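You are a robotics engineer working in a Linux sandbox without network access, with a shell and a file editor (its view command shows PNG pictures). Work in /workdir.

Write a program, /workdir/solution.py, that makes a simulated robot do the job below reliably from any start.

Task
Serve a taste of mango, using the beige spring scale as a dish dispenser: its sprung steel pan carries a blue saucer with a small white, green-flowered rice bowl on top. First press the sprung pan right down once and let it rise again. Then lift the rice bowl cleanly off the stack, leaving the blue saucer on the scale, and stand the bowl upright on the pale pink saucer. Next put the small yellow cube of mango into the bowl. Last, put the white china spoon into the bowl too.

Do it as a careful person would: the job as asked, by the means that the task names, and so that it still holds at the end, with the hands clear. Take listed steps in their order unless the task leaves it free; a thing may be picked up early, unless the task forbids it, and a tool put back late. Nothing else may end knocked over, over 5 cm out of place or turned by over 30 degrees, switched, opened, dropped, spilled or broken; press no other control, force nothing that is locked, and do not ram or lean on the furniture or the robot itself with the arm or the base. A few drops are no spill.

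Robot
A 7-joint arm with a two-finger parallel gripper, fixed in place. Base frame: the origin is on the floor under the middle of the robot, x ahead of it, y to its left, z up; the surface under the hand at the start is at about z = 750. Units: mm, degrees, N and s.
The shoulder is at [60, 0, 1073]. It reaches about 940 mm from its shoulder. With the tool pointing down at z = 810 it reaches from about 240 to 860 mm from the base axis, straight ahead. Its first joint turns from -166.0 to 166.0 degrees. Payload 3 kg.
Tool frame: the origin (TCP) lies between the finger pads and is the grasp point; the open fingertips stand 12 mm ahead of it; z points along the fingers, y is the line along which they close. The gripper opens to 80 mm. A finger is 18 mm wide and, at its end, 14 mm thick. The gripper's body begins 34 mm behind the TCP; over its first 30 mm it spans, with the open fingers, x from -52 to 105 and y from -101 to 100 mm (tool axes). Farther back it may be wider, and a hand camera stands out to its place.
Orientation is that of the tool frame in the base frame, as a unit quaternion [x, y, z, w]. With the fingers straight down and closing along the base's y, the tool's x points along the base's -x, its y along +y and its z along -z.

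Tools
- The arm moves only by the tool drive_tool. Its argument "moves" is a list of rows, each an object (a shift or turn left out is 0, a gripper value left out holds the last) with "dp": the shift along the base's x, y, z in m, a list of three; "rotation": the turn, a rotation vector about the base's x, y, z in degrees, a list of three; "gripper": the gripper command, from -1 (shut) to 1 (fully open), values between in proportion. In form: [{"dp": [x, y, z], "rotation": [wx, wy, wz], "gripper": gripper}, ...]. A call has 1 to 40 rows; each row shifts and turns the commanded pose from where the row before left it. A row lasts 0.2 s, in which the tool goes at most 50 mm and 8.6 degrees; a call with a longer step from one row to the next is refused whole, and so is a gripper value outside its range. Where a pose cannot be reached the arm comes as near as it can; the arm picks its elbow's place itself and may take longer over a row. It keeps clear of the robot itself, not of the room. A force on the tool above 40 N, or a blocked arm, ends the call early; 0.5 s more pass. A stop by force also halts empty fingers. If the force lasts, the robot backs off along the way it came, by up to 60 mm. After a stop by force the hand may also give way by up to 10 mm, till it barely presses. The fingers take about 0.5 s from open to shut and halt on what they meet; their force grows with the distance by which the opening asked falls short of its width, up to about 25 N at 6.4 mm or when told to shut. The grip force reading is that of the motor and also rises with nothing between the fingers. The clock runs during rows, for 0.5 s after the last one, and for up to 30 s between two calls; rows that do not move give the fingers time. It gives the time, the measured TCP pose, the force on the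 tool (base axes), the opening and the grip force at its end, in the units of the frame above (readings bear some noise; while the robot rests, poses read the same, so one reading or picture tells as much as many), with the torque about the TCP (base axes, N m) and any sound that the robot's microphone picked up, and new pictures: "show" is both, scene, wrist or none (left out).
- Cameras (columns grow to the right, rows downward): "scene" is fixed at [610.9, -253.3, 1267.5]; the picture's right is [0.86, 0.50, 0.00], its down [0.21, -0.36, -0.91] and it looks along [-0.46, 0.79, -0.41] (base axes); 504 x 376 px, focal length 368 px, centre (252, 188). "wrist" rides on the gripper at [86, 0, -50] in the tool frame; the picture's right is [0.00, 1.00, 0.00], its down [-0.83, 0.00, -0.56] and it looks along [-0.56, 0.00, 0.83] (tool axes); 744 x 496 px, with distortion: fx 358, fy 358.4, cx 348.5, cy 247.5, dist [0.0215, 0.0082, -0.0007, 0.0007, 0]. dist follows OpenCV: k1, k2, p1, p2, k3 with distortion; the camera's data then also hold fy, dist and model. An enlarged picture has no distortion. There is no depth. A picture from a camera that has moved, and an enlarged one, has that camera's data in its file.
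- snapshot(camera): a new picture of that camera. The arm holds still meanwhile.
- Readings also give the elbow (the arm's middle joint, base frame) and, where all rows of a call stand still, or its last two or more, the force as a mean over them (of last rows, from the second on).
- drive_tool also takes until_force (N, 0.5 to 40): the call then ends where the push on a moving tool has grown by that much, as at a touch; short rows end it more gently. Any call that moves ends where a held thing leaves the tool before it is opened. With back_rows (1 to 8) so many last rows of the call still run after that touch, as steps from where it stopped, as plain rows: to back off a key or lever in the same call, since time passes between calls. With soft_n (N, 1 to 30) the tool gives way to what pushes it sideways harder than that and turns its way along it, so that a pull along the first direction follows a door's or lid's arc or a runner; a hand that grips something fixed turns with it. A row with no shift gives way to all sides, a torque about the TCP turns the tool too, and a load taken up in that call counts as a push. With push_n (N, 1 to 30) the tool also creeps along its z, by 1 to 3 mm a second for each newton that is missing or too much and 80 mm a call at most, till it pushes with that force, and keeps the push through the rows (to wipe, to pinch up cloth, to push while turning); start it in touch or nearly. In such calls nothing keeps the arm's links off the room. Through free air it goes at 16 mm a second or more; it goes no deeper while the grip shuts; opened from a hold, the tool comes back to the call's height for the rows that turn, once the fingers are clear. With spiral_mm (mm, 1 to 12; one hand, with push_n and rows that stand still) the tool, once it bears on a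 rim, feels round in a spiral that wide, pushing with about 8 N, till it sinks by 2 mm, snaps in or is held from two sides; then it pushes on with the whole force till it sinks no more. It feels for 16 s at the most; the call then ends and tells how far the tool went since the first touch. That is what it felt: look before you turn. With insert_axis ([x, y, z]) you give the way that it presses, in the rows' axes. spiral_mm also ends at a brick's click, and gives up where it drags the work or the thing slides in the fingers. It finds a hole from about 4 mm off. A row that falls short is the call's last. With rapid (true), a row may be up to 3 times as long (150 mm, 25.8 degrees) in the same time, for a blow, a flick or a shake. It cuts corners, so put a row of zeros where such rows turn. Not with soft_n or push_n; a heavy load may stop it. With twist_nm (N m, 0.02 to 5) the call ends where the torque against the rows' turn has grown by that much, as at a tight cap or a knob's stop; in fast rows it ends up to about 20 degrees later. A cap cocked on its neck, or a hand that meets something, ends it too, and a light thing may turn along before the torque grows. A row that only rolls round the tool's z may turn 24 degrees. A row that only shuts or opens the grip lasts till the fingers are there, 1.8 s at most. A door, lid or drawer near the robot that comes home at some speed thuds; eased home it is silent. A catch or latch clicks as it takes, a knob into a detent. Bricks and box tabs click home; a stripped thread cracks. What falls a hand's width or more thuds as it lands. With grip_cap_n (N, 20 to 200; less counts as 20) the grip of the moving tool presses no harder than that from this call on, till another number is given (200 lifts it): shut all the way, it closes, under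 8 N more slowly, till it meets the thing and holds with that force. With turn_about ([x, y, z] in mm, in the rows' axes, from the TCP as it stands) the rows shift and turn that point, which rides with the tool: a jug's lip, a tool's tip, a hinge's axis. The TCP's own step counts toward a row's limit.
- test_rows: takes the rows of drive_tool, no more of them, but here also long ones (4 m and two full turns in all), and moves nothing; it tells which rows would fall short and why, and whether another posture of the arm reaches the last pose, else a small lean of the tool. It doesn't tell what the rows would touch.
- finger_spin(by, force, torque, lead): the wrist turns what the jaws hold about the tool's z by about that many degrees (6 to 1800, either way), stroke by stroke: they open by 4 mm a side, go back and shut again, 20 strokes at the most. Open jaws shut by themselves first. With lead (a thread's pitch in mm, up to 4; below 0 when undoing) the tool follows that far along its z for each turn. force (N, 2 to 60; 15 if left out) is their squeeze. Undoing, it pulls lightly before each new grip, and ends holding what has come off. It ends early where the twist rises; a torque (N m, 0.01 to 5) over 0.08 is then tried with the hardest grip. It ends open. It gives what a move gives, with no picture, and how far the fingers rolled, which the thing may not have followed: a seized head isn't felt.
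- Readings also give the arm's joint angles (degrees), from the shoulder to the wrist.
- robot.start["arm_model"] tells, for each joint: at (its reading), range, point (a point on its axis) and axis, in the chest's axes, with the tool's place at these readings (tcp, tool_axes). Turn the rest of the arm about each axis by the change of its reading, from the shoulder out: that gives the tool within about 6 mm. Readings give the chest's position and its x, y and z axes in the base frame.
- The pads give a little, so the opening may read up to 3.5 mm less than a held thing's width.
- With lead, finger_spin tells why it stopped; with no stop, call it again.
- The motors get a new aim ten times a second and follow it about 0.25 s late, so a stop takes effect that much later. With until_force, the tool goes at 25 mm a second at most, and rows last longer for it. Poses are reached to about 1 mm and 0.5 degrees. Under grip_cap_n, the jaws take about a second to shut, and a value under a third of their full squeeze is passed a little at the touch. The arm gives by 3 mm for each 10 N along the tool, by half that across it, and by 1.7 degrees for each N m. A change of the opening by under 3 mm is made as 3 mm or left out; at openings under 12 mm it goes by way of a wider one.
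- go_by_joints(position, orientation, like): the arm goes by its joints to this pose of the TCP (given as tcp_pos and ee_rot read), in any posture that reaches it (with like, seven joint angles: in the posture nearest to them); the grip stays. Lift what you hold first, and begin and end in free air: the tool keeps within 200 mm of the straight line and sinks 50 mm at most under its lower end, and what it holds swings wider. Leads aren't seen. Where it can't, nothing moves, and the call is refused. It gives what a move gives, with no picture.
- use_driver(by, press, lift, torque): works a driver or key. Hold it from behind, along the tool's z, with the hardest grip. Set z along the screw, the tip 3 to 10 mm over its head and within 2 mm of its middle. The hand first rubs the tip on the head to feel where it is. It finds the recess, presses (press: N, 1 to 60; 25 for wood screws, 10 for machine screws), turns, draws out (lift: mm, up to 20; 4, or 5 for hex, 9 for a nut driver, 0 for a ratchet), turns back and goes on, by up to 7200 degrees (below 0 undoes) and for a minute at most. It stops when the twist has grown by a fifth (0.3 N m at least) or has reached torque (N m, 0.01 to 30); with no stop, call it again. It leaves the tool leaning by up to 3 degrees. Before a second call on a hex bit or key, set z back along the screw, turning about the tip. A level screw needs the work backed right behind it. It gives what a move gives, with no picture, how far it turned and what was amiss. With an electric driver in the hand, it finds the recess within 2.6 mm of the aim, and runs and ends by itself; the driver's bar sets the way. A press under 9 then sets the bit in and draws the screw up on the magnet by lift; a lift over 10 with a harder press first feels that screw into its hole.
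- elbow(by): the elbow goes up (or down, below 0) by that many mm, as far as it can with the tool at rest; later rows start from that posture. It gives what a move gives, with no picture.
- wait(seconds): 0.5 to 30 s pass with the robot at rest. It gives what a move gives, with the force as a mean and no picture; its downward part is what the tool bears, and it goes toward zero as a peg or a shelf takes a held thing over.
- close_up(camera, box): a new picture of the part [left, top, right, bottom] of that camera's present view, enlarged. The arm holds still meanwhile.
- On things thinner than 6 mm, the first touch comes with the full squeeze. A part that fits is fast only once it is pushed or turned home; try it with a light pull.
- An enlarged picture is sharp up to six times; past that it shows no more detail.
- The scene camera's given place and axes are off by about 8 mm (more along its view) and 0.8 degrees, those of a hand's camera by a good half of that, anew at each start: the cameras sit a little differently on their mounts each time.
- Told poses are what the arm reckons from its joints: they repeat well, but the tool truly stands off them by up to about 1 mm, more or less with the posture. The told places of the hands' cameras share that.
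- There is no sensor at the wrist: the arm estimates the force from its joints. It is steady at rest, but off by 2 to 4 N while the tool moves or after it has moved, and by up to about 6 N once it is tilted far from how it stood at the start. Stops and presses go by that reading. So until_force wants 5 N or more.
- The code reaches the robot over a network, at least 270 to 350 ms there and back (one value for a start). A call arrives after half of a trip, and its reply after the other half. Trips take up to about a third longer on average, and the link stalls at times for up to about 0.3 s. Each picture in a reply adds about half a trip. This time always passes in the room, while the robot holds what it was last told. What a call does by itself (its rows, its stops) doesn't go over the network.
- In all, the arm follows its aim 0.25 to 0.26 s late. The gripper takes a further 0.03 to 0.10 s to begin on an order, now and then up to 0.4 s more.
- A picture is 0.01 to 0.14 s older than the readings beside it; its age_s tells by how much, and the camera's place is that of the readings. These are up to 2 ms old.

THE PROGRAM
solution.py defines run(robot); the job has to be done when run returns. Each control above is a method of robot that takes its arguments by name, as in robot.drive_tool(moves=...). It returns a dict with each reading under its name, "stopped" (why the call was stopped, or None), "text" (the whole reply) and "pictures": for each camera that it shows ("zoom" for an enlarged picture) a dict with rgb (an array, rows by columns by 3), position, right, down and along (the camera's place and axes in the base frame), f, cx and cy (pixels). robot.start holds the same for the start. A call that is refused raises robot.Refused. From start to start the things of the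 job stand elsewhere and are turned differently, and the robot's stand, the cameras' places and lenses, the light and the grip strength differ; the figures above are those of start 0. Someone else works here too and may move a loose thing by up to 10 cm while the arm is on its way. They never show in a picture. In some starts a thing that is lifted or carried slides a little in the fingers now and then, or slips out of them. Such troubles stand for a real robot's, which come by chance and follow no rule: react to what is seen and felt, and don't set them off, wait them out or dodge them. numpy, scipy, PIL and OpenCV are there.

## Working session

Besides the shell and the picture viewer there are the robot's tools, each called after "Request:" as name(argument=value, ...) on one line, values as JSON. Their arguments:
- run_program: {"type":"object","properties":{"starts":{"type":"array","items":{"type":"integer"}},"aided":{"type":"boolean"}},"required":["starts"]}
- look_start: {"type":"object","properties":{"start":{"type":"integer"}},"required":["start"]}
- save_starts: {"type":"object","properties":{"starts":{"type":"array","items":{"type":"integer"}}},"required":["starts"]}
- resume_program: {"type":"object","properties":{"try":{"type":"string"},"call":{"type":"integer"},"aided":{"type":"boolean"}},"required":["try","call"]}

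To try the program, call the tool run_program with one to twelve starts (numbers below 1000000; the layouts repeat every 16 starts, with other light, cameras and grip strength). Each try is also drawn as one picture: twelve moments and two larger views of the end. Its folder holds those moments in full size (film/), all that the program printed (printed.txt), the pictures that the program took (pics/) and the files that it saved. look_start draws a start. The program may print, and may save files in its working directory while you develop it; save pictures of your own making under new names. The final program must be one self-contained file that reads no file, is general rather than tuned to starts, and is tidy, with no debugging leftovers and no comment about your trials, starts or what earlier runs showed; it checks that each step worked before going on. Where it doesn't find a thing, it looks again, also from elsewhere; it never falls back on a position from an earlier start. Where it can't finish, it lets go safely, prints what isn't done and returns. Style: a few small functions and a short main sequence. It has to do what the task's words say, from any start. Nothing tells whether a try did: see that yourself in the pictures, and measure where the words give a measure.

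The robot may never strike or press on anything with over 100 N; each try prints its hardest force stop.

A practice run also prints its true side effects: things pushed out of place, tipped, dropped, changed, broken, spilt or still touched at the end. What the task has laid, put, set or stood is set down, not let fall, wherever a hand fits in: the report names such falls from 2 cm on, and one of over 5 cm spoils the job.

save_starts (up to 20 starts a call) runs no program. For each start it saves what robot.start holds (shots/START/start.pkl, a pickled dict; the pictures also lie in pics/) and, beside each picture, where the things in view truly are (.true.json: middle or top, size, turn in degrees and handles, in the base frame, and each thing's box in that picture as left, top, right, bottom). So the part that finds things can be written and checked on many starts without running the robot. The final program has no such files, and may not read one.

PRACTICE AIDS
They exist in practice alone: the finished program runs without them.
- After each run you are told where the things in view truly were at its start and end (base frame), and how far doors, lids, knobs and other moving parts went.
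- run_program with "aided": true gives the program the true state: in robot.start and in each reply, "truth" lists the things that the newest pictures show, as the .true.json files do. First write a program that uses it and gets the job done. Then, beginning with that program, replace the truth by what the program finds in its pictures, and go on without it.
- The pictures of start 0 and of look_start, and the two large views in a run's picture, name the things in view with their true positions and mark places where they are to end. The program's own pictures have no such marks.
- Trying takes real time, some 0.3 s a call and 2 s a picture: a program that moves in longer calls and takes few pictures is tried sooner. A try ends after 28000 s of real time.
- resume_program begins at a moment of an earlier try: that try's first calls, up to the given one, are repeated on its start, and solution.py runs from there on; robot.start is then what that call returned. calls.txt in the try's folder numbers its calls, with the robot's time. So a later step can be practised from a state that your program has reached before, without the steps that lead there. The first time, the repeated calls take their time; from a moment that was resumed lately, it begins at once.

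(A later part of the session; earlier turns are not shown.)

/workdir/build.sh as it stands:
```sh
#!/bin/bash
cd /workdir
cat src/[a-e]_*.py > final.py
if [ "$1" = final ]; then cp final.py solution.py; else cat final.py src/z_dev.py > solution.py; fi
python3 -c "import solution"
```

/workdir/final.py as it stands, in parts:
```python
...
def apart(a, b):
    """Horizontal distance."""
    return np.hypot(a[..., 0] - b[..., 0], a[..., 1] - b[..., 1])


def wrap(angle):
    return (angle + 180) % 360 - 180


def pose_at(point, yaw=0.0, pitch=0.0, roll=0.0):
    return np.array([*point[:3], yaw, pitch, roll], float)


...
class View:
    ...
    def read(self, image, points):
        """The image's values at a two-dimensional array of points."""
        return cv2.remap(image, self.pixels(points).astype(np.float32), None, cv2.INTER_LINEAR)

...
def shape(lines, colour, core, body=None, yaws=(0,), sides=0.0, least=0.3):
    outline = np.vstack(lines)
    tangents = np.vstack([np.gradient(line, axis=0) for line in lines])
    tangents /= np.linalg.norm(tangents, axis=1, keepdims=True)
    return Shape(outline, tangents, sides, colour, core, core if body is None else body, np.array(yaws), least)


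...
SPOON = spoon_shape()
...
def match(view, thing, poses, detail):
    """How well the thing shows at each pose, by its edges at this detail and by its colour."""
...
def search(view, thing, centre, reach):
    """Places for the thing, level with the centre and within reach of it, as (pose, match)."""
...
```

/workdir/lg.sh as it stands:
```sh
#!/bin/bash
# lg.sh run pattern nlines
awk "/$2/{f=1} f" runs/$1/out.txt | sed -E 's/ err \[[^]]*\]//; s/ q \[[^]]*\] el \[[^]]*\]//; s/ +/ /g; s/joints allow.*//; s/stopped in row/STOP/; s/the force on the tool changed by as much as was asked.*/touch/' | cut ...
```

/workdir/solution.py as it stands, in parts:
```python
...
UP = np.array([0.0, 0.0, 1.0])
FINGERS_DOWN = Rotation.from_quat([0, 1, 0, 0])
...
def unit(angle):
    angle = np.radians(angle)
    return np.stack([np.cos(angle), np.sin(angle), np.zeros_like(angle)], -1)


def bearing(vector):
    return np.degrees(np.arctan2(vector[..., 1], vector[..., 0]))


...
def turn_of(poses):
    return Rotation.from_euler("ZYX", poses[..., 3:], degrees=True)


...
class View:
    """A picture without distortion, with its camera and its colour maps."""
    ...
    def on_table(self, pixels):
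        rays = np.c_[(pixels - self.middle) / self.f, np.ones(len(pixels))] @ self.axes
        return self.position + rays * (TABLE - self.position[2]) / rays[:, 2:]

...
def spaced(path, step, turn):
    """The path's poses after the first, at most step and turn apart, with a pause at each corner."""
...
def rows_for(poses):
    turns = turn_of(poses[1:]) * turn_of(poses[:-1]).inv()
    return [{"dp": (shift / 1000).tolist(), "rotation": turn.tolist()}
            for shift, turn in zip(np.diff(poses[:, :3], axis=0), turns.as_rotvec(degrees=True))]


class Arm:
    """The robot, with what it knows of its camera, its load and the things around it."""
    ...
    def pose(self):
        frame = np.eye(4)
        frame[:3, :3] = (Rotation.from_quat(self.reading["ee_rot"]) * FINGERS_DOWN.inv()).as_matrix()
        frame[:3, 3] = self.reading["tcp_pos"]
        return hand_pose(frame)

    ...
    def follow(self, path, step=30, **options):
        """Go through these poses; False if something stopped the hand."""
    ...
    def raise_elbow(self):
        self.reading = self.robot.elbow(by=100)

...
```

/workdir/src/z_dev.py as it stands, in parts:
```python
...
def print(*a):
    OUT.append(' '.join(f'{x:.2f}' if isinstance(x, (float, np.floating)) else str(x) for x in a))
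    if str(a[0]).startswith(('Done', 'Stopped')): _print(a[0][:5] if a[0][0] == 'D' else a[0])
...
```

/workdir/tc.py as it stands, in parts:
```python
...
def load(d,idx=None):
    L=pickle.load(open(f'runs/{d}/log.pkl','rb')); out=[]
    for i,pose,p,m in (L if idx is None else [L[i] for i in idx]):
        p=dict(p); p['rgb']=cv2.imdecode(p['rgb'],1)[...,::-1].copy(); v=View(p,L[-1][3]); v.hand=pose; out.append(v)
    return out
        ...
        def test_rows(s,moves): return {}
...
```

```bash
cd /workdir; ./lg.sh 030_start7006 "SURVEY" 70 260
```

```text
SURVEY [ 2.2 0.3 7.1 -0.2 0.6 -0.5] {'saucer': array([517.2, 232. , 750. , 0. , 0. , 0. ]), 'mango': array([518.5, 232.8, 750. , 38.2, 0. , 0. ]), 'spoon': array([187. , 543.3, 750. , 346.1, 0. , 0. ]), 'stack': array([427.6, 639.7, 750. , 0. , 0. , 0. ]), 'bo
grip 22.0: 22.1 0.2
choose [145.2 553.6 764.1 166.1 10. 0. ] gap [51.3]
t357.6 go(1) [132.6 556.7 838. 166.1 10. 0. ] F [0.1, 0.4, -0.4] gap 22.1 0.0 
look #5
 search spoon 130: [186. 542.8 750. 169.7] 0.64; [ 77.3 641.8 750. 319.5] 0.18
choose [228.3 535.2 764.1 169.7 -10. 0. ] gap [45.2]
t361.4 go(1) [241.1 532.8 838. 169.7 -10. 0. ] F [0.7, 0.9, 0.2] gap 22.1 0.0 
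look #6
 search spoon 130: [184.2 543.5 750. 346.5] 0.86; [ 76.7 481.6 750. 120.2] 0.37
choose [142.4 553.6 764.1 166.5 10. -0. ] gap [51.3]
t366.2 go(1) [129.7 556.6 838. 166.5 10. -0. ] F [-0.5, 0.8, 0.5] gap 22.1 0.1 
look #7
 search spoon 130: [185.9 542.9 750. 170.3] 0.65; [ 92.6 629.3 750. 349.9] 0.20
choose [228.3 535.6 764.1 170.3 -10. 0. ] gap [45.]
t371.0 go(1) [241.1 533.4 838. 170.3 -10. 0. ] F [1.1, 0.2, 0.7] gap 22.1 0.1 
look #8
 search spoon 130: [184.1 543.4 750. 346.4] 0.87; [116.9 474.5 750. 14.6] 0.36
choose [142.3 553.5 764.1 166.4 10. 0. ] gap [51.3]
t375.9 go(1) [129.6 556.5 838. 166.4 10. 0. ] F [0.2, 0.7, 0.5] gap 22.1 0.1 
look #9
 search spoon 130: [186. 542.7 750. 170.6] 0.64; [ 77.9 627.5 750. 309.5] 0.26
choose [228.4 535.7 764.1 170.6 -10. 0. ] gap [44.6]
t380.6 go(1) [241.3 533.6 838. 170.6 -10. 0. ] F [0.7, 1.2, -0.4] gap 22.1 0.0 
look #10
 search spoon 130: [184.7 543.6 750. 346.6] 0.88; [170.7 424.7 750. 33.4] 0.39
choose [142.8 553.6 764.1 166.6 10. 0. ] gap [51.3]
t384.5 go(1) [130.2 556.6 838. 166.6 10. 0. ] F [0.5, -0.2, 0.5] gap 22.1 0.1 
look #11
 search spoon 130: [185.9 542.8 750. 170.7] 0.64; [ 92.3 629.2 750. 350.8] 0.22
choose [228.3 535.8 764.1 170.7 -10. 0. ] gap [44.6]
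t388.5 go(1) [241.2 533.7 838. 170.7 -10. 0. ] F [-1.0, 1.8, 0.9] gap 22.1 0.0 
look #12
 search spoon 130: [184.1 543.4 750. 346.4] 0.90; [134.4 456.4 750. 18.4] 0.38
choose [142.3 553.4 764.1 166.4 10. -0. ] gap [51.3]
t392.2 go(1) [129.6 556.5 838. 166.4 10. -0. ] F [-0.5, 1.0, 0.3] gap 22.1 0.0 
look #13
 search spoon 130: [185.9 542.8 750. 170.6] 0.66; [ 92.2 629.6 750. 349.4] 0.22
choose [228.3 535.8 764.1 170.6 -10. 0. ] gap [44.7]
t396.8 go(1) [241.2 533.7 838. 170.6 -10. 0. ] F [-0.2, 1.3, 0.4] gap 22.1 0.1 
look #14
 search spoon 130: [184.5 543.6 750. 346.5] 0.89; [177.8 416.5 750. 85.7] 0.36
Stopped the hand found no clear way to the spoon
```

```bash
cd /workdir; cat sheet.py tc.py | head -60; python3 sheet.py 030_start7006 5 6
```

```text
import sys,pickle,cv2,numpy as np
d=sys.argv[1]; L=pickle.load(open(f'runs/{d}/log.pkl','rb')); ims=[]
for i in map(int,sys.argv[2:]):
    im=cv2.imdecode(L[i][2]['rgb'],1); cv2.putText(im,str(i),(5,25),0,0.9,(0,255,0),2); ims.append(im)
n=2 if len(ims)>1 else 1
while len(ims)%n: ims.append(ims[0]*0)
cv2.imwrite('v/a.png',np.vstack([np.hstack(ims[i:i+n]) for i in range(0,len(ims),n)]))
import pickle,time,sys
from final import *
from tv import truth
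np.set_printoptions(precision=1,suppress=True,linewidth=200)
def load(d,idx=None):
    L=pickle.load(open(f'runs/{d}/log.pkl','rb')); out=[]
    for i,pose,p,m in (L if idx is None else [L[i] for i in idx]):
        p=dict(p); p['rgb']=cv2.imdecode(p['rgb'],1)[...,::-1].copy(); v=View(p,L[-1][3]); v.hand=pose; out.append(v)
    return out
def hmap(P,mid,reach):
    im=np.zeros((int(reach)+1,int(reach)+1),np.uint8)
    for p in P[np.argsort(P[:,2])]:
        i,j=((p[:2]-mid[:2]+reach)/2).astype(int); im[max(i-2,0):i+2,max(j-2,0):j+2]=min(255,(p[2]-TABLE)*1.2+20)
    return im
def picture(views,P,mid,reach):
    area=grid(mid,reach,2); c=[v.read(v.colours['cloth'],area) for v in views]; k=np.argmax([cv2.blur(x,(25,25)) for x in c],0)
    base=np.take_along_axis(np.array([v.read(v.rgb,area) for v in views]),k[None,...,None],0)[0].astype(np.uint8)[...,::-1]//2
    h=hmap(P,mid,reach); col=cv2.applyColorMap(h,cv2.COLORMAP_JET); base[h>0]=col[h>0]; return base
if __name__=='__main__':
  ims=[]
  for d in sys.argv[1:]:
    s=int(d.split('start')[1]); T=truth(s); views=load(d,range(5))
    mid,reach=work_area(T['stack'])
    P=np.vstack([scale_points(views,T['stack'])+T['stack'][:3],clutter_points(views,grid(mid,reach,2),[(T['stack'],125),(T['saucer'],85),(T['spoon'],36)])])
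    ims.append(picture(views,P,mid,reach))
    class R:
        start=dict(tcp_pos=[300,400,1200],ee_rot=[0,1,0,0],finger_gap=48)
        def test_rows(s,moves): return {}
    arm=Arm(R()); arm.clutter=P; arm.bulk['stack']=P[:0]; arm.places=dict(T)
    for item in (SERVE_MANGO,SERVE_SPOON):
        grasps,costs=map(np.array,zip(*item.grasps())); goals=hand_pose(matrix(T[item.name])@matrix(grasps)); back=turn_of(goals).apply(UP); t=time.time()
        h,g=arm.choose(goals,goals+np.pad(HOVER*back,((0,0),(0,3))),costs,item.opening,item.name)
        r=arm.route(h); print(item.name,T[item.name],g,clearance(arm.obstacles(item.name),np.array([g,h]),item.opening,NO_LOAD),len(r),clearance(arm.obstacles(),spaced(r,20,10),48,NO_LOAD).min())
  cv2.imwrite('v/a.png',np.hstack(ims))
```

View /workdir/v/a.png

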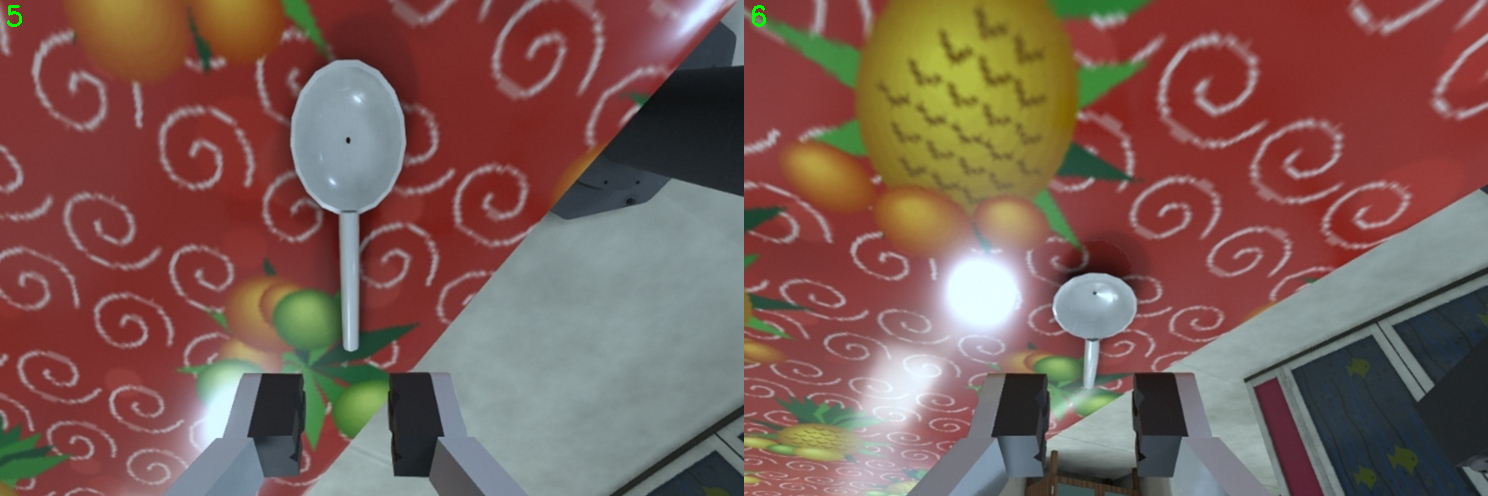

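```bash
cd /workdir; cat ed.py; cat > tsp.py <<'E'
import glob,re,sys,os
from tc import *
# close views of the spoon in all logged runs: compare shares
rows=[]
for f in sorted(glob.glob('runs/0[12]*_start*/out.txt'))+['runs/030_start7006/out.txt']:
    d=f.split('/')[1]
    if int(d[:3])<14 or not os.path.exists(f'runs/{d}/log.pkl'): continue
    L=open(f).read().split('\n'); idx=[]
    for a,b in zip(L,L[1:]):
        m=re.match(r'look #(\d+)',a); n=re.match(r'  search spoon 130: \[([^]]*)\] ([\d.]+)',b)
        if m and n: idx.append((int(m[1]),np.array(n[1].split(),float),float(n[2])))
    idx=idx[:4]
    if not idx: continue
    for (i,p,s),v in zip(idx,load(d,[i for i,_,_ in idx])):
        r=search(v,SPOON._replace(share=0.8,least=0.56),pose_at(p[:3]),130)
        q,t=r[0] if r else (np.zeros(6),0)
        rows.append((s,t))
        if abs(s-t)>0.08 or apart(p,q)>2 or abs(wrap(p[3]-q[3]))>3: print(d,i,p,s,'->',q[:4],round(t,2),flush=True)
r=np.array(rows); print(len(r), np.sort(r[:,1])[:25].round(2).tolist())
E
timeout 550 python3 tsp.py; sed -n '60,110p' runs/026_start8007/calls.txt | tr '\n' ';'
```

```text
import re
def sub(f,a,b):
    s=open(f).read(); assert s.count(a)==1,(f,a,s.count(a)); open(f,'w').write(s.replace(a,b))
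def subdef(f,name,new):
    s=open(f).read(); m=re.search(r'^def '+name+r'\(.*?(?=^\S)',s+'\nX',re.S|re.M)
    body=m.group(0); tail=body[len(body.rstrip('\n')):]
    s=(s+'\nX').replace(body,new.strip('\n')+tail)[:-2]; open(f,'w').write(s)
A,B,C,D,E='src/a_head.py','src/b_vision.py','src/c_plan.py','src/d_arm.py','src/e_job.py'
015_start40 14 [ 24.5 703.4 750.  245.2] 0.8 -> [ 23.6 701.4 750.  245.2] 0.8
015_start41 14 [214.1 755.7 750.  120.1] 0.8 -> [215.4 753.8 750.  120. ] 0.8
016_start48 15 [-14.3 710.1 750.  221.9] 0.8 -> [-16.1 708.7 750.  221.8] 0.77
016_start60 14 [193.1 737.7 750.  118.5] 0.66 -> [193.5 737.7 750.  294.6] 0.79
022_start54 14 [296.6 369.4 750.  352.5] 0.79 -> [298.9 369.1 750.  352.4] 0.84
022_start56 14 [ 23.1 705.  750.  245.3] 0.82 -> [ 22.1 703.1 750.  245.2] 0.81
022_start66 15 [112.9 488.2 750.  350.9] 0.96 -> [106.6 489.2 750.  350.6] 0.45
024_start2 15 [ 62.9 524.8 750.  350.6] 0.81 -> [ 60.5 525.1 750.  350.6] 0.78
030_start7006 5 [186.  542.8 750.  169.7] 0.64 -> [186.2 543.2 750.  346.4] 0.83
030_start7006 7 [185.9 542.9 750.  170.3] 0.65 -> [186.  543.2 750.  346.4] 0.82
52 [0.45, 0.55, 0.63, 0.75, 0.76, 0.77, 0.78, 0.78, 0.78, 0.78, 0.79, 0.79, 0.79, 0.79, 0.8, 0.8, 0.8, 0.8, 0.8, 0.8, 0.8, 0.8, 0.8, 0.81, 0.81]
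60 140.4 s snapshot;61 142.4 s test_rows;62 143.4 s drive_tool;63 147.3 s drive_tool;64 149.3 s drive_tool;65 151.8 s drive_tool;66 154.2 s drive_tool;67 156.3 s drive_tool;68 158.7 s drive_tool;69 160.9 s drive_tool;70 162.9 s drive_tool;71 165.0 s drive_tool;72 167.4 s drive_tool;73 169.9 s drive_tool;74 171.9 s drive_tool;75 174.1 s drive_tool;76 176.5 s drive_tool;77 179.1 s drive_tool;78 181.3 s drive_tool;79 183.8 s drive_tool;80 185.8 s drive_tool;81 188.4 s drive_tool;82 190.9 s drive_tool;83 193.1 s drive_tool;84 195.4 s drive_tool;85 197.8 s drive_tool;86 200.3 s drive_tool;87 202.5 s drive_tool;88 204.5 s drive_tool;89 211.4 s drive_tool;90 213.9 s drive_tool;91 216.3 s drive_tool;92 218.7 s drive_tool;93 221.1 s drive_tool;94 223.6 s drive_tool;95 225.8 s drive_tool;96 228.2 s drive_tool;97 230.7 s drive_tool;98 232.7 s drive_tool;99 235.1 s drive_tool;100 237.6 s drive_tool;101 240.0 s drive_tool;102 242.3 s drive_tool;103 244.8 s drive_tool;104 247.2 s drive_tool;105 249.3 s drive_tool;106 251.7 s drive_tool;107 254.2 s drive_tool;108 255.3 s drive_tool;109 255.8 s test_rows;110 264.7 s drive_tool;
```

```bash
cd /workdir; ./build.sh final; cat >> solution.py <<'E'

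def run(robot):
    arm = Arm(robot)
    def show(n): print(n, arm.reading['clock'], arm.pose.round(0), arm.reading['joint angles'], arm.reading['elbow'], arm.reading['stopped'])
    show('start')
    arm.follow([pose_at(570*unit(59.)+1230*UP, 59.)], 40); show('follow'); print(arm.reading['text'][:700])
    arm.reading = robot.elbow(by=300); show('elbow')
    arm.follow([pose_at(570*unit(59.)+1230*UP, 59.)], 40); show('follow')
    for a in (59., 20., 120., -30.):
        p = pose_at(570*unit(a)+1230*UP, a)
        try:
            arm.reading = robot.go_by_joints(position=p[:3].tolist(), orientation=(turn_of(p)*FINGERS_DOWN).as_quat().tolist(), like=[a,0,0,90,0,90,0]); show('joints')
        except robot.Refused as e: print('refused', e)
E
```

```text
(no output)
```

Request:
run_program(starts=[9008], aided=true)

```text
start 9008: the program ran to its end; ended at 7 s after 7 calls; force stops 0; side effects: none; picture: runs/031_start9008/film.png
truly, at the start (base frame, mm): spring scale pan middle [353.0, 636.0, 951.0], slid to 2.2 (shut 0.0, open 22.0); green-flowered rice bowl middle [353.0, 636.0, 979.0], turned -135.0 degrees; melamine saucer middle [379.0, 283.0, 761.0], turned 93.0 degrees; mango piece middle [199.0, 541.0, 762.0], turned -156.0 degrees; china spoon middle [10.0, 733.0, 757.0], turned -138.0 degrees; melamine saucer middle [353.0, 636.0, 958.0], turned -135.0 degrees
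truly, at the end (base frame, mm): spring scale pan middle [353.0, 636.0, 951.0], slid to 2.2 (shut 0.0, open 22.0); green-flowered rice bowl middle [353.0, 636.0, 979.0], turned -135.0 degrees; melamine saucer middle [379.0, 283.0, 761.0], turned 93.0 degrees; mango piece middle [199.0, 541.0, 762.0], turned -156.0 degrees; china spoon middle [10.0, 733.0, 757.0], turned -138.0 degrees; melamine saucer middle [353.0, 636.0, 958.0], turned -135.0 degrees
truly, parts that move: spring scale pan slides from 0 (shut) to 22 (open) mm: 2.2 at the start, 2.2 to 2.2 on the way, 2.2 at the end
start 0.0 [-118.  356. 1202.    0.    0.    0.] [50.3, -48.5, 45.3, 126.1, 32.2, 92.0, 85.4] [-112.0, -114.9, 1325.8] None
follow 2.4 [ -71.  371. 1205.    7.   -0.   -0.] [2.0, -87.8, 43.2, 120.7, 59.0, 127.4, 42.8] [-255.1, 45.1, 1145.1] None
clock: 2.4
tcp_pos: [-71.1, 370.9, 1204.7]
ee_rot: [-0.059, 0.998, -0.002, 0.001]
ft_force: [1.2, 1.3, -0.1]
ft_torque: [-0.24, 0.15, 0.07]
finger_gap: 80.0
gripper_force: 0.0
joint angles: [2.0, -87.8, 43.2, 120.7, 59.0, 127.4, 42.8]
elbow: [-255.1, 45.1, 1145.1]
out of reach, approached as far as the arm can: row 2 (row 2: the arm would meet the robot's body; short by 30.0 mm and 4.0 degrees)
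joints allow a turn about the tool's z of: [60.0, 0.0]
chest position: [0.0, -0.0, 1073.0]
chest axes: [[1.0, -0.0001, 0.0], [0.0001, 1.0, 0.0001], [0.0, -0.0001, 1.0]]
elbow 3.7 [ -71.  371. 1205.    7.   -0.   -0.] [2.1, -87.8, 43.2, 120.7, 59.0, 127.3, 42.9] [-255.1, 45.1, 1145.1] None
follow 4.8 [ -71.  371. 1205.    7.   -0.   -0.] [2.1, -87.8, 43.2, 120.7, 59.0, 127.3, 42.9] [-255.1, 45.1, 1145.1] None
refused it found no way there; nothing moved
refused it found no way there; nothing moved
refused it found no way there; nothing moved
refused it found no way there; nothing moved
```

```bash
cd /workdir; ./build.sh final; cat >> solution.py <<'E'

def run(robot):
    arm = Arm(robot)
    def show(n): print(n, arm.reading['clock'], arm.pose.round(0), np.round(arm.reading['joint angles']), np.round(arm.reading['elbow']), arm.reading['stopped'] or '')
    show('start')
    for a in (59., 125., -30.):
        p = pose_at(570*unit(a)+1230*UP, a)
        try:
            arm.reading = robot.go_by_joints(position=p[:3].tolist(), orientation=(turn_of(p)*FINGERS_DOWN).as_quat().tolist(), like=[a,0,0,90,0,90,0]); show('joints')
        except robot.Refused as e: print('refused', e)
E
```

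```text
(no output)
```

Request:
run_program(starts=[9008,8007,10], aided=true)

```text
start 9008: the program ran to its end; ended at 1 s after 3 calls; force stops 0; side effects: none; picture: runs/032_start9008/film.png
truly, at the start (base frame, mm): spring scale pan middle [353.0, 636.0, 951.0], slid to 2.2 (shut 0.0, open 22.0); green-flowered rice bowl middle [353.0, 636.0, 979.0], turned -135.0 degrees; melamine saucer middle [379.0, 283.0, 761.0], turned 93.0 degrees; mango piece middle [199.0, 541.0, 762.0], turned -156.0 degrees; china spoon middle [10.0, 733.0, 757.0], turned -138.0 degrees; melamine saucer middle [353.0, 636.0, 958.0], turned -135.0 degrees
truly, at the end (base frame, mm): spring scale pan middle [353.0, 636.0, 951.0], slid to 2.2 (shut 0.0, open 22.0); green-flowered rice bowl middle [353.0, 636.0, 979.0], turned -135.0 degrees; melamine saucer middle [379.0, 283.0, 761.0], turned 93.0 degrees; mango piece middle [199.0, 541.0, 762.0], turned -156.0 degrees; china spoon middle [10.0, 733.0, 757.0], turned -138.0 degrees; melamine saucer middle [353.0, 636.0, 958.0], turned -135.0 degrees
truly, parts that move: spring scale pan slides from 0 (shut) to 22 (open) mm: 2.2 at the start, 2.2 to 2.2 on the way, 2.2 at the end
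start 0.0 [-118.  356. 1202.    0.    0.    0.] [ 50. -48.  45. 126.  32.  92.  85.] [-112. -115. 1326.] 
refused it found no way there; nothing moved
refused it found no way there; nothing moved
refused it found no way there; nothing moved

start 8007: the program ran to its end; ended at 7 s after 3 calls; force stops 0; side effects: none; picture: runs/032_start8007/film.png
truly, at the start (base frame, mm): spring scale pan middle [389.0, 672.0, 951.0], slid to 2.2 (shut 0.0, open 22.0); green-flowered rice bowl middle [389.0, 672.0, 979.0], turned -135.0 degrees; melamine saucer middle [487.0, 298.0, 761.0], turned 89.0 degrees; mango piece middle [142.0, 713.0, 762.0], turned 6.0 degrees; china spoon middle [53.0, 675.0, 757.0], turned -76.0 degrees; melamine saucer middle [389.0, 672.0, 958.0], turned -135.0 degrees
truly, at the end (base frame, mm): spring scale pan middle [389.0, 672.0, 951.0], slid to 2.2 (shut 0.0, open 22.0); green-flowered rice bowl middle [389.0, 672.0, 979.0], turned -135.0 degrees; melamine saucer middle [487.0, 298.0, 761.0], turned 89.0 degrees; mango piece middle [142.0, 713.0, 762.0], turned 6.0 degrees; china spoon middle [53.0, 675.0, 757.0], turned -76.0 degrees; melamine saucer middle [389.0, 672.0, 958.0], turned -135.0 degrees
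truly, parts that move: spring scale pan slides from 0 (shut) to 22 (open) mm: 2.2 at the start, 2.2 to 2.2 on the way, 2.2 at the end; spring scale needle turns from 0 (shut) to 360 (open) degrees: 35.2 at the start, 35.2 to 35.2 on the way, 35.2 at the end
start 0.0 [-109.  496. 1202.    0.    0.    0.] [ 43. -14.  59. 107.  12.  81.  99.] [ -16.   25. 1390.] 
joints 3.1 [ 294.  489. 1230.   59.    0.    0.] [56. -3.  8. 99.  1. 84.  5.] [  86.   58. 1393.] 
refused it found no way there; nothing moved
joints 7.2 [ 494. -286. 1230.  -30.    0.    0.] [-35.  -8.   2. 104.   1.  84.  -4.] [  95.  -22. 1397.]

start 10: the program ran to its end; ended at 6 s after 3 calls; force stops 0; side effects: none; picture: runs/032_start10/film.png
truly, at the start (base frame, mm): spring scale pan middle [389.0, 601.0, 951.0], slid to 2.2 (shut 0.0, open 22.0); green-flowered rice bowl middle [389.0, 601.0, 979.0], turned -135.0 degrees; melamine saucer middle [489.0, 190.0, 761.0], turned -167.0 degrees; mango piece middle [369.0, 366.0, 762.0], turned -28.0 degrees; china spoon middle [105.0, 542.0, 757.0], turned -36.0 degrees; melamine saucer middle [389.0, 601.0, 958.0], turned -135.0 degrees
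truly, at the end (base frame, mm): spring scale pan middle [389.0, 601.0, 951.0], slid to 2.2 (shut 0.0, open 22.0); green-flowered rice bowl middle [389.0, 601.0, 979.0], turned -135.0 degrees; melamine saucer middle [489.0, 190.0, 761.0], turned -167.0 degrees; mango piece middle [369.0, 366.0, 762.0], turned -28.0 degrees; china spoon middle [105.0, 542.0, 757.0], turned -36.0 degrees; melamine saucer middle [389.0, 601.0, 958.0], turned -135.0 degrees
truly, parts that move: spring scale pan slides from 0 (shut) to 22 (open) mm: 2.2 at the start, 2.2 to 2.2 on the way, 2.2 at the end
start 0.0 [ 431.  178. 1329.    0.    0.    0.] [ 19. -22.   5. 104.   2.  99.  24.] [  16.   -8. 1396.] 
joints 2.0 [ 292.  490. 1230.   59.    0.    0.] [57. -3.  7. 99.  0. 84.  5.] [  85.   58. 1393.] 
refused it found no way there; nothing moved
joints 6.2 [ 493. -285. 1230.  -30.   -0.    0.] [-35.  -8.   1. 104.   0.  84.  -4.] [  94.  -21. 1397.]
```

Request:
save_starts(starts=[20000,20001,20002,20003,20004,20005,20006,20007,20008,20009,20010,20011,20012,20013,20014,20015,20016,20017,20018,20019])

```text
shots/20000: start.pkl, pics/000_scene.true.json, pics/000_wrist.true.json
shots/20001: start.pkl, pics/000_scene.true.json, pics/000_wrist.true.json
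shots/20002: start.pkl, pics/000_scene.true.json, pics/000_wrist.true.json
shots/20003: start.pkl, pics/000_scene.true.json, pics/000_wrist.true.json
shots/20004: start.pkl, pics/000_scene.true.json, pics/000_wrist.true.json
shots/20005: start.pkl, pics/000_scene.true.json, pics/000_wrist.true.json
shots/20006: start.pkl, pics/000_scene.true.json, pics/000_wrist.true.json
shots/20007: start.pkl, pics/000_scene.true.json, pics/000_wrist.true.json
shots/20008: start.pkl, pics/000_scene.true.json, pics/000_wrist.true.json
shots/20009: start.pkl, pics/000_scene.true.json, pics/000_wrist.true.json
shots/20010: start.pkl, pics/000_scene.true.json, pics/000_wrist.true.json
shots/20011: start.pkl, pics/000_scene.true.json, pics/000_wrist.true.json
shots/20012: start.pkl, pics/000_scene.true.json, pics/000_wrist.true.json
shots/20013: start.pkl, pics/000_scene.true.json, pics/000_wrist.true.json
shots/20014: start.pkl, pics/000_scene.true.json, pics/000_wrist.true.json
shots/20015: start.pkl, pics/000_scene.true.json, pics/000_wrist.true.json
shots/20016: start.pkl, pics/000_scene.true.json, pics/000_wrist.true.json
shots/20017: start.pkl, pics/000_scene.true.json, pics/000_wrist.true.json
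shots/20018: start.pkl, pics/000_scene.true.json, pics/000_wrist.true.json
shots/20019: start.pkl, pics/000_scene.true.json, pics/000_wrist.true.json
```

```bash
cd /workdir; python3 - <<'E'
import pickle,glob,numpy as np,cv2
for n in range(20000,20020):
    s=pickle.load(open(f'/workdir/shots/{n}/start.pkl','rb')); p=s['tcp_pos']
    print(n, np.round(p).astype(int), round(np.degrees(np.arctan2(p[1],p[0]))), np.round(s['joint angles']).astype(int), s['ee_rot'])
ims=[cv2.resize(pickle.load(open(f'/workdir/shots/{n}/start.pkl','rb'))['pictures']['scene']['rgb'][...,::-1],None,fx=1.5,fy=1.5) for n in (9008,10)]
cv2.imwrite('v/a.png',np.hstack(ims))
E
```

```text
20000 [ 314  233 1329] 37 [ 31 -34   7 112   4 101  38] [0.0, 1.0, -0.001, 0.0]
20001 [ 499  198 1323] 22 [ 22 -11   2  93   0  97  24] [0.0, 1.0, 0.0, 0.0]
20002 [ 109  502 1310] 78 [71 -7 12 92  2 96 83] [0.0, 1.0, 0.0, -0.001]
20003 [  42  437 1258] 84 [ 66 -23  21 113   8  88  85] [0.0, 1.0, 0.0, 0.0]
20004 [ 256  466 1240] 61 [ 67 -10   0 105   0  85  67] [0.0, 1.0, 0.0, 0.0]
20005 [ 340  287 1313] 40 [ 39 -25   5 108   2  97  44] [0.0, 1.0, 0.0, 0.0]
20006 [ 214  479 1275] 66 [72 -9  0 99  0 90 72] [0.001, 1.0, -0.001, -0.001]
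20007 [ 270  371 1295] 54 [ 56 -22   4 108   1  93  59] [0.0, 1.0, 0.0, 0.0]
20008 [  97  491 1246] 79 [ 68 -12  15 106   3  86  83] [0.0, 1.0, 0.001, 0.0]
20009 [ 207  444 1292] 65 [ 69 -15   2 102   1  93  71] [0.0, 1.0, 0.001, 0.0]
20010 [ 204  397 1299] 63 [ 64 -22   5 108   2  94  68] [0.0, 1.0, 0.0, 0.0]
20011 [ 407   63 1299] 9 [  2 -34   6 117   3  97   7] [0.0, 1.0, 0.0, 0.0]
20012 [ 300  459 1244] 57 [ 62  -7   0 102   0  86  62] [0.0, 1.0, 0.0, 0.0]
20013 [ 196  524 1241] 70 [75 -3  0 97  0 86 75] [-0.001, 1.0, 0.0, 0.0]
20014 [ 421  134 1318] 18 [ 11 -28   6 110   3  98  17] [0.001, 1.0, -0.001, -0.001]
20015 [  24  421 1325] 87 [ 89 -21   4 103   2  98  93] [0.0, 1.0, 0.0, 0.0]
20016 [ 351  324 1270] 43 [ 46 -21   2 112   1  90  47] [0.001, 1.0, 0.0, 0.0]
20017 [ -20  485 1324] 92 [111  -9 -11  91  -2  98 101] [0.0, 1.0, 0.0, 0.0]
20018 [-122  480 1202] 104 [ 67 -12  40 109   8  80 105] [0.0, 1.0, 0.0, 0.0]
20019 [ 232  460 1277] 63 [ 66 -11   3 101   1  90  69] [-0.001, 1.0, 0.001, 0.0]
```

View /workdir/v/a.png

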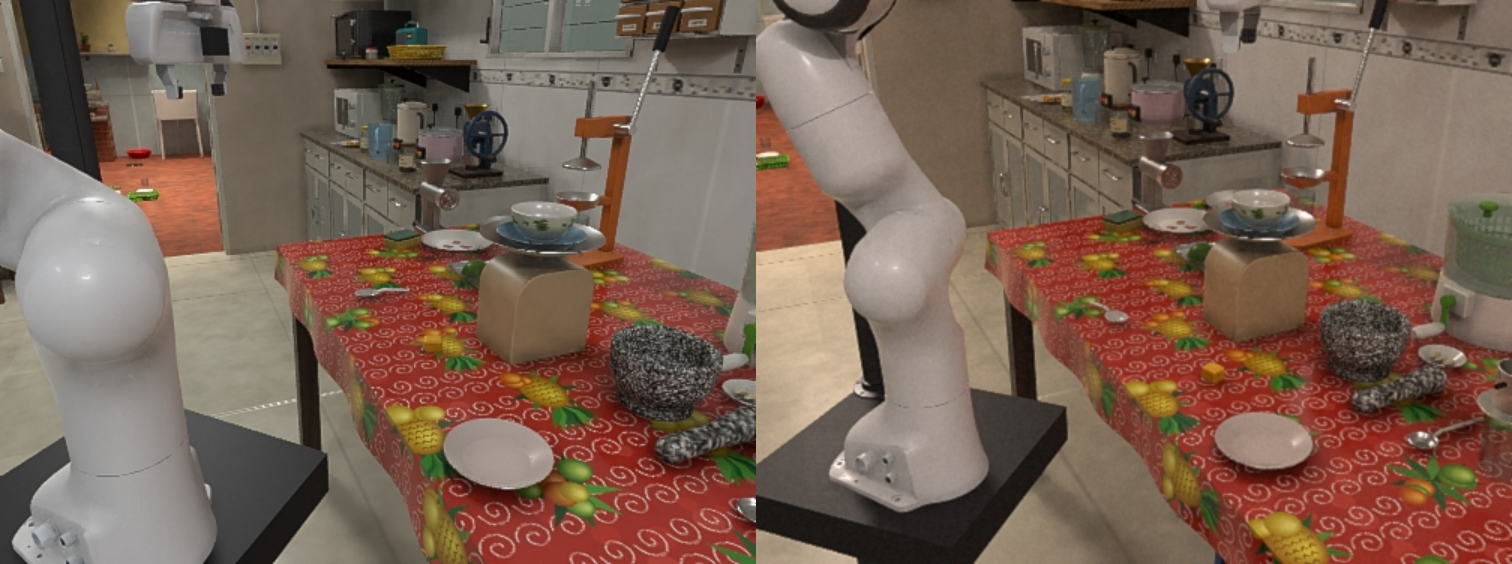

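```bash
cd /workdir; ./build.sh final; cat >> solution.py <<'E'

def run(robot):
    arm = Arm(robot)
    def show(n): print(n, arm.reading['clock'], arm.pose.round(0), np.round(arm.reading['joint angles']), np.round(arm.reading['elbow']), arm.reading['stopped'] or '')
    show('start'); p = arm.pose
    def test(n, path, step=40):
        r = robot.test_rows(moves=rows_for(np.vstack([p, spaced([p, *path], step, 7.5)]))[:40])
        print(n, 'OK' if 'would fall short' not in r else str(r['would fall short'])[:130])
    for d in ([300,0,0],[0,150,0],[200,200,0],[0,0,100],[200,-100,0],[400,130,30]):
        test(d, [p+pose_at(d)])
    goal = pose_at(570*unit(59.)+1230*UP, 59.)
    test('goal', [goal]); test('goal fine', [goal], 15)
    test('yaw', [p+pose_at([0,0,0],30)])
    test('two', [pose_at(goal, 0), goal])
    r = robot.test_rows(moves=rows_for(np.array([p, goal]))); print(r['text'][:600])
    arm.reading = robot.elbow(by=100); show('elbow'); print(arm.reading['text'][-400:])
    arm.follow([goal], 40); show('follow')
E
```

```text
(no output)
```

Request:
run_program(starts=[9008], aided=true)

```text
start 9008: the program ran to its end; ended at 8 s after 13 calls; force stops 0; side effects: none; picture: runs/034_start9008/film.png
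truly, at the start (base frame, mm): spring scale pan middle [353.0, 636.0, 951.0], slid to 2.2 (shut 0.0, open 22.0); green-flowered rice bowl middle [353.0, 636.0, 979.0], turned -135.0 degrees; melamine saucer middle [379.0, 283.0, 761.0], turned 93.0 degrees; mango piece middle [199.0, 541.0, 762.0], turned -156.0 degrees; china spoon middle [10.0, 733.0, 757.0], turned -138.0 degrees; melamine saucer middle [353.0, 636.0, 958.0], turned -135.0 degrees
truly, at the end (base frame, mm): spring scale pan middle [353.0, 636.0, 951.0], slid to 2.2 (shut 0.0, open 22.0); green-flowered rice bowl middle [353.0, 636.0, 979.0], turned -135.0 degrees; melamine saucer middle [379.0, 283.0, 761.0], turned 93.0 degrees; mango piece middle [199.0, 541.0, 762.0], turned -156.0 degrees; china spoon middle [10.0, 733.0, 757.0], turned -138.0 degrees; melamine saucer middle [353.0, 636.0, 958.0], turned -135.0 degrees
truly, parts that move: spring scale pan slides from 0 (shut) to 22 (open) mm: 2.2 at the start, 2.2 to 2.2 on the way, 2.2 at the end
start 0.0 [-118.  356. 1202.    0.    0.    0.] [ 50. -48.  45. 126.  32.  92.  85.] [-112. -115. 1326.] 
[300, 0, 0] row 2, 3, 4, 5, 6, 7, 8 (row 2: the arm would meet the robot's body; short by 25.0 mm and 0.0 degrees; another posture of the arm 
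[0, 150, 0] OK
[200, 200, 0] row 3, 4, 5, 6, 7, 8 (row 3: the arm would meet the robot's body; short by 18.0 mm and 0.0 degrees; another posture of the arm rea
[0, 0, 100] row 1, 2, 3 (row 1: the arm would meet the robot's body; short by 11.0 mm and 0.0 degrees; no clear posture reaches the last pose 
[200, -100, 0] row 3, 4, 5, 6 (row 3: the arm would meet the robot's body; short by 12.0 mm and 0.0 degrees; another posture of the arm reaches t
[400, 130, 30] row 2, 3, 4, 5, 6, 7, 8, 9, 10, 11 (row 2: the arm would meet the robot's body; short by 29.0 mm and 0.0 degrees; another posture 
goal row 2, 3, 4, 5, 6, 7, 8, 9, 10, 11 (row 2: the arm would meet the robot's body; short by 30.0 mm and 4.0 degrees; another posture 
goal fine row 4, 5, 6, 7, 8, 9, 10, 11, 12, 13, 14, 15, 16, 17, 18, 19, 20, 21, 22, 23, 24, 25, 26, 27, 28, 29 (row 4: the arm would meet th
yaw OK
two row 2, 3, 4, 5, 6, 7, 8, 9, 10, 11 (row 2: the arm would meet the robot's body; short by 30.0 mm and 0.0 degrees; another posture 
would fall short: row 1 (row 1: the arm would meet the robot's body; short by 385.0 mm and 53.0 degrees; another posture of the arm reaches the last pose)
elbow 5.7 [-118.  356. 1202.    0.    0.    0.] [ 50. -48.  45. 126.  32.  92.  85.] [-112. -115. 1326.] 
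7
tcp_pos: [-117.7, 356.1, 1201.9]
ee_rot: [0.0, 1.0, 0.0, 0.0]
ft_force: [0.0, 0.0, 0.1]
ft_torque: [0.0, 0.01, -0.01]
finger_gap: 80.0
gripper_force: 0.1
joint angles: [50.3, -48.5, 45.3, 126.1, 32.2, 92.0, 85.4]
elbow: [-112.0, -114.9, 1325.8]
out of reach, approached as far as the arm can: row 1
chest position: [0.0, -0.0, 1073.0]
chest axes: [[1.0, 0.0, 0.0], [0.0, 1.0, 0.0], [0.0, 0.0, 1.0]]
follow 8.3 [ -71.  372. 1204.    7.    0.    0.] [  2. -88.  43. 121.  59. 127.  43.] [-255.   45. 1146.]
```

```bash
cd /workdir; ./build.sh final; cat >> solution.py <<'E'

def run(robot):
    arm = Arm(robot)
    def show(n): print(n, arm.reading['clock'], arm.pose.round(0), np.round(arm.reading['joint angles']), np.round(arm.reading['elbow']), arm.reading['stopped'] or '')
    show('start'); p = arm.pose
    def test(path):
        r = robot.test_rows(moves=rows_for(np.array([p, *path])))
        return 'would fall short' not in r
    good = []
    for a in (59., 90., 108., 20.):
        goal = pose_at(570*unit(a)+1230*UP, a); res = []
        for out, down in product((0, 100, 200), (0, 60, 120)):
            via = p + pose_at(out*unit(bearing(p)) - down*UP)
            res.append((out, down, int(test([via, goal]))))
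            if res[-1][2]: good.append([via, goal])
        print(a, res)
    arm.follow(good[0], 40); show('follow')
    arm.raise_elbow(); show('elbow')
E
```

```text
(no output)
```

Request:
run_program(starts=[9008], aided=true)

```text
start 9008: the program crashed; ended at 15 s after 36 calls; force stops 0; side effects: none; picture: runs/035_start9008/film.png
truly, at the start (base frame, mm): spring scale pan middle [353.0, 636.0, 951.0], slid to 2.2 (shut 0.0, open 22.0); green-flowered rice bowl middle [353.0, 636.0, 979.0], turned -135.0 degrees; melamine saucer middle [379.0, 283.0, 761.0], turned 93.0 degrees; mango piece middle [199.0, 541.0, 762.0], turned -156.0 degrees; china spoon middle [10.0, 733.0, 757.0], turned -138.0 degrees; melamine saucer middle [353.0, 636.0, 958.0], turned -135.0 degrees
truly, at the end (base frame, mm): spring scale pan middle [353.0, 636.0, 951.0], slid to 2.2 (shut 0.0, open 22.0); green-flowered rice bowl middle [353.0, 636.0, 979.0], turned -135.0 degrees; melamine saucer middle [379.0, 283.0, 761.0], turned 93.0 degrees; mango piece middle [199.0, 541.0, 762.0], turned -156.0 degrees; china spoon middle [10.0, 733.0, 757.0], turned -138.0 degrees; melamine saucer middle [353.0, 636.0, 958.0], turned -135.0 degrees
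truly, parts that move: spring scale pan slides from 0 (shut) to 22 (open) mm: 2.2 at the start, 2.2 to 2.2 on the way, 2.2 at the end
start 0.0 [-118.  356. 1202.    0.    0.    0.] [ 50. -48.  45. 126.  32.  92.  85.] [-112. -115. 1326.] 
59.0 [(0, 0, 0), (0, 60, 0), (0, 120, 0), (100, 0, 0), (100, 60, 0), (100, 120, 0), (200, 0, 0), (200, 60, 0), (200, 120, 0)]
90.0 [(0, 0, 0), (0, 60, 0), (0, 120, 0), (100, 0, 0), (100, 60, 0), (100, 120, 0), (200, 0, 0), (200, 60, 0), (200, 120, 0)]
108.0 [(0, 0, 0), (0, 60, 0), (0, 120, 0), (100, 0, 0), (100, 60, 0), (100, 120, 0), (200, 0, 0), (200, 60, 0), (200, 120, 0)]
20.0 [(0, 0, 0), (0, 60, 0), (0, 120, 0), (100, 0, 0), (100, 60, 0), (100, 120, 0), (200, 0, 0), (200, 60, 0), (200, 120, 0)]
Traceback (most recent call last):
  File "solution.py", line 903, in run
    arm.follow(good[0], 40); show('follow')
               ~~~~^^^
IndexError: list index out of range
```

```bash
cd /workdir; ./build.sh final; cat >> solution.py <<'E'

def run(robot):
    arm = Arm(robot); p = arm.pose
    def test(path):
        r = robot.test_rows(moves=rows_for(np.array([p, *path])))
        t = str(r.get('would fall short', ''))
        return '.' if not t else ('X' if 'no clear posture' in t else 'o' if 'another posture' in t else '?')
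    for z in (1000, 1200, 1300):
        print('z', z, 'x from -400 to 300 step 70')
        for y in (700, 600, 500, 400, 300, 200):
            print(y, ' '.join(test([pose_at([x, y, z])]) for x in range(-400, 301, 70)))
    v = View(robot.start['pictures']['scene']); print(v.position)
E
python3 - <<'E'
import pickle,numpy as np
from tc import *
s=pickle.load(open('shots/10/start.pkl','rb')); v=View(s['pictures']['scene'])
print(v.on_table(np.array([[75.,262]])))
w=load('030_start7006',[5])[0]
def ray(v,p): 
    d=np.r_[(np.array(p)-v.middle)/v.f,1]@v.axes; return v.position,d/np.linalg.norm(d)
for vv,p in ((v,(75,262)),(w,(600,165))):
    o,d=ray(vv,p); print([ (o+d*(z-o[2])/d[2]).round() for z in (750,400,0)])
E
```

```text
[[-157.7  126.9  750. ]]
[array([-158.,  127.,  750.]), array([-567.,  584.,  400.]), array([-1035.,  1106.,     0.])]
[array([151., 447., 750.]), array([ 26., 230., 400.]), array([-117.,  -18.,    0.])]
```

Request:
run_program(starts=[9008], aided=true)

```text
start 9008: the program ran to its end; ended at 84 s after 198 calls; force stops 0; side effects: none; picture: runs/036_start9008/film.png
truly, at the start (base frame, mm): spring scale pan middle [353.0, 636.0, 951.0], slid to 2.2 (shut 0.0, open 22.0); green-flowered rice bowl middle [353.0, 636.0, 979.0], turned -135.0 degrees; melamine saucer middle [379.0, 283.0, 761.0], turned 93.0 degrees; mango piece middle [199.0, 541.0, 762.0], turned -156.0 degrees; china spoon middle [10.0, 733.0, 757.0], turned -138.0 degrees; melamine saucer middle [353.0, 636.0, 958.0], turned -135.0 degrees
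truly, at the end (base frame, mm): spring scale pan middle [353.0, 636.0, 951.0], slid to 2.2 (shut 0.0, open 22.0); green-flowered rice bowl middle [353.0, 636.0, 979.0], turned -135.0 degrees; melamine saucer middle [379.0, 283.0, 761.0], turned 93.0 degrees; mango piece middle [199.0, 541.0, 762.0], turned -156.0 degrees; china spoon middle [10.0, 733.0, 757.0], turned -138.0 degrees; melamine saucer middle [353.0, 636.0, 958.0], turned -135.0 degrees
truly, parts that move: spring scale pan slides from 0 (shut) to 22 (open) mm: 2.2 at the start, 2.2 to 2.2 on the way, 2.2 at the end
z 1000 x from -400 to 300 step 70
700 X X o o o o o o o o o
600 o X o o o o o o o o o
500 . . . . . . . o o o o
400 . . . . . o o o o o o
300 . . . X X . o o o o o
200 . o o X X X X X X o o
z 1200 x from -400 to 300 step 70
700 X X X X o o o o o o X
600 X X o o o o o o o o o
500 o . . . . o o o o o o
400 . . . . . . o o o o o
300 . . . X X . o o o o o
200 . o o X X X o o o o o
z 1300 x from -400 to 300 step 70
700 X X X X X X X X X X X
600 X X X o o o o o o o o
500 X X X X X X o o o o o
400 . . o X X X X o o o o
300 o o o X X X X o o o o
200 o o X X X X X X o o o
[ 490.8 -325.8 1240. ]
```

```bash
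cd /workdir; ./build.sh final; cat >> solution.py <<'E'

def run(robot):
    arm = Arm(robot); p = arm.pose
    def show(n): print(n, arm.reading['clock'], arm.pose.round(0), np.round(arm.reading['joint angles']), np.round(arm.reading['elbow']), arm.reading['stopped'] or '')
    def test(path):
        r = robot.test_rows(moves=rows_for(np.array([p, *path])))
        t = str(r.get('would fall short', ''))
        return '.' if not t else t[4]
    goal = pose_at(570*unit(59.)+1230*UP, 59.)
    for down in (0, 60, 120, 180):
        res = []
        for out in (0, 100, 200, 300):
            via = p + pose_at(out*unit(bearing(p)) - down*UP)
            res.append(test([via, pose_at([*goal[:2], via[2]], 59), goal]))
        print(down, res)
    arm.follow([pose_at([-300, 480, 1150], -45, -40)], 40); show('a'); robot.snapshot(camera='wrist')
    arm.follow([pose_at([-300, 480, 1200], -50, -65)], 40); show('b'); robot.snapshot(camera='wrist')
E
```

```text
(no output)
```

Request:
run_program(starts=[9008], aided=true)

```text
start 9008: the program ran to its end; ended at 13 s after 21 calls; force stops 0; side effects: none; picture: runs/037_start9008/film.png
truly, at the start (base frame, mm): spring scale pan middle [353.0, 636.0, 951.0], slid to 2.2 (shut 0.0, open 22.0); green-flowered rice bowl middle [353.0, 636.0, 979.0], turned -135.0 degrees; melamine saucer middle [379.0, 283.0, 761.0], turned 93.0 degrees; mango piece middle [199.0, 541.0, 762.0], turned -156.0 degrees; china spoon middle [10.0, 733.0, 757.0], turned -138.0 degrees; melamine saucer middle [353.0, 636.0, 958.0], turned -135.0 degrees
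truly, at the end (base frame, mm): spring scale pan middle [353.0, 636.0, 951.0], slid to 2.2 (shut 0.0, open 22.0); green-flowered rice bowl middle [353.0, 636.0, 979.0], turned -135.0 degrees; melamine saucer middle [379.0, 283.0, 761.0], turned 93.0 degrees; mango piece middle [199.0, 541.0, 762.0], turned -156.0 degrees; china spoon middle [10.0, 733.0, 757.0], turned -138.0 degrees; melamine saucer middle [353.0, 636.0, 958.0], turned -135.0 degrees
truly, parts that move: spring scale pan slides from 0 (shut) to 22 (open) mm: 2.2 at the start, 2.2 to 2.2 on the way, 2.2 at the end
0 ['2', '2', '1', '1']
60 ['2', '2', '2', '1']
120 ['2', '2', '2', '1']
180 ['2', '2', '2', '1']
a 9.4 [-260.  452. 1162.  325.  -31.   -0.] [ -4. -71.  72.  71.  47. 131. 118.] [-225.   99. 1199.] 
b 12.1 [-259.  452. 1162.  324.  -31.   -0.] [ -5. -72.  71.  70.  49. 132. 119.] [-225.  102. 1195.]
```

```bash
cd /workdir; ls runs/037_start9008/pics runs/037_start9008/film; python3 - <<'E'
import cv2,glob,numpy as np
w=sorted(glob.glob('runs/037_start9008/pics/*wrist.png'))[-1]; s=sorted(glob.glob('runs/037_start9008/film/*.png'))[-1]
a,b=cv2.imread(w),cv2.imread(s); b=cv2.resize(b,None,fx=a.shape[0]/b.shape[0],fy=a.shape[0]/b.shape[0]); cv2.imwrite('v/a.png',np.hstack([a,b]))
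E
```

```text
runs/037_start9008/film:
00_0s.png
01_0s.png
02_5s.png
03_5s.png
04_5s.png
05_5s.png
06_11s.png
07_11s.png
08_11s.png
09_11s.png
10_13s.png
11_13s.png

runs/037_start9008/pics:
000_scene.json
000_scene.png
000_wrist.json
000_wrist.png
019_wrist.json
019_wrist.png
023_wrist.json
023_wrist.png
```

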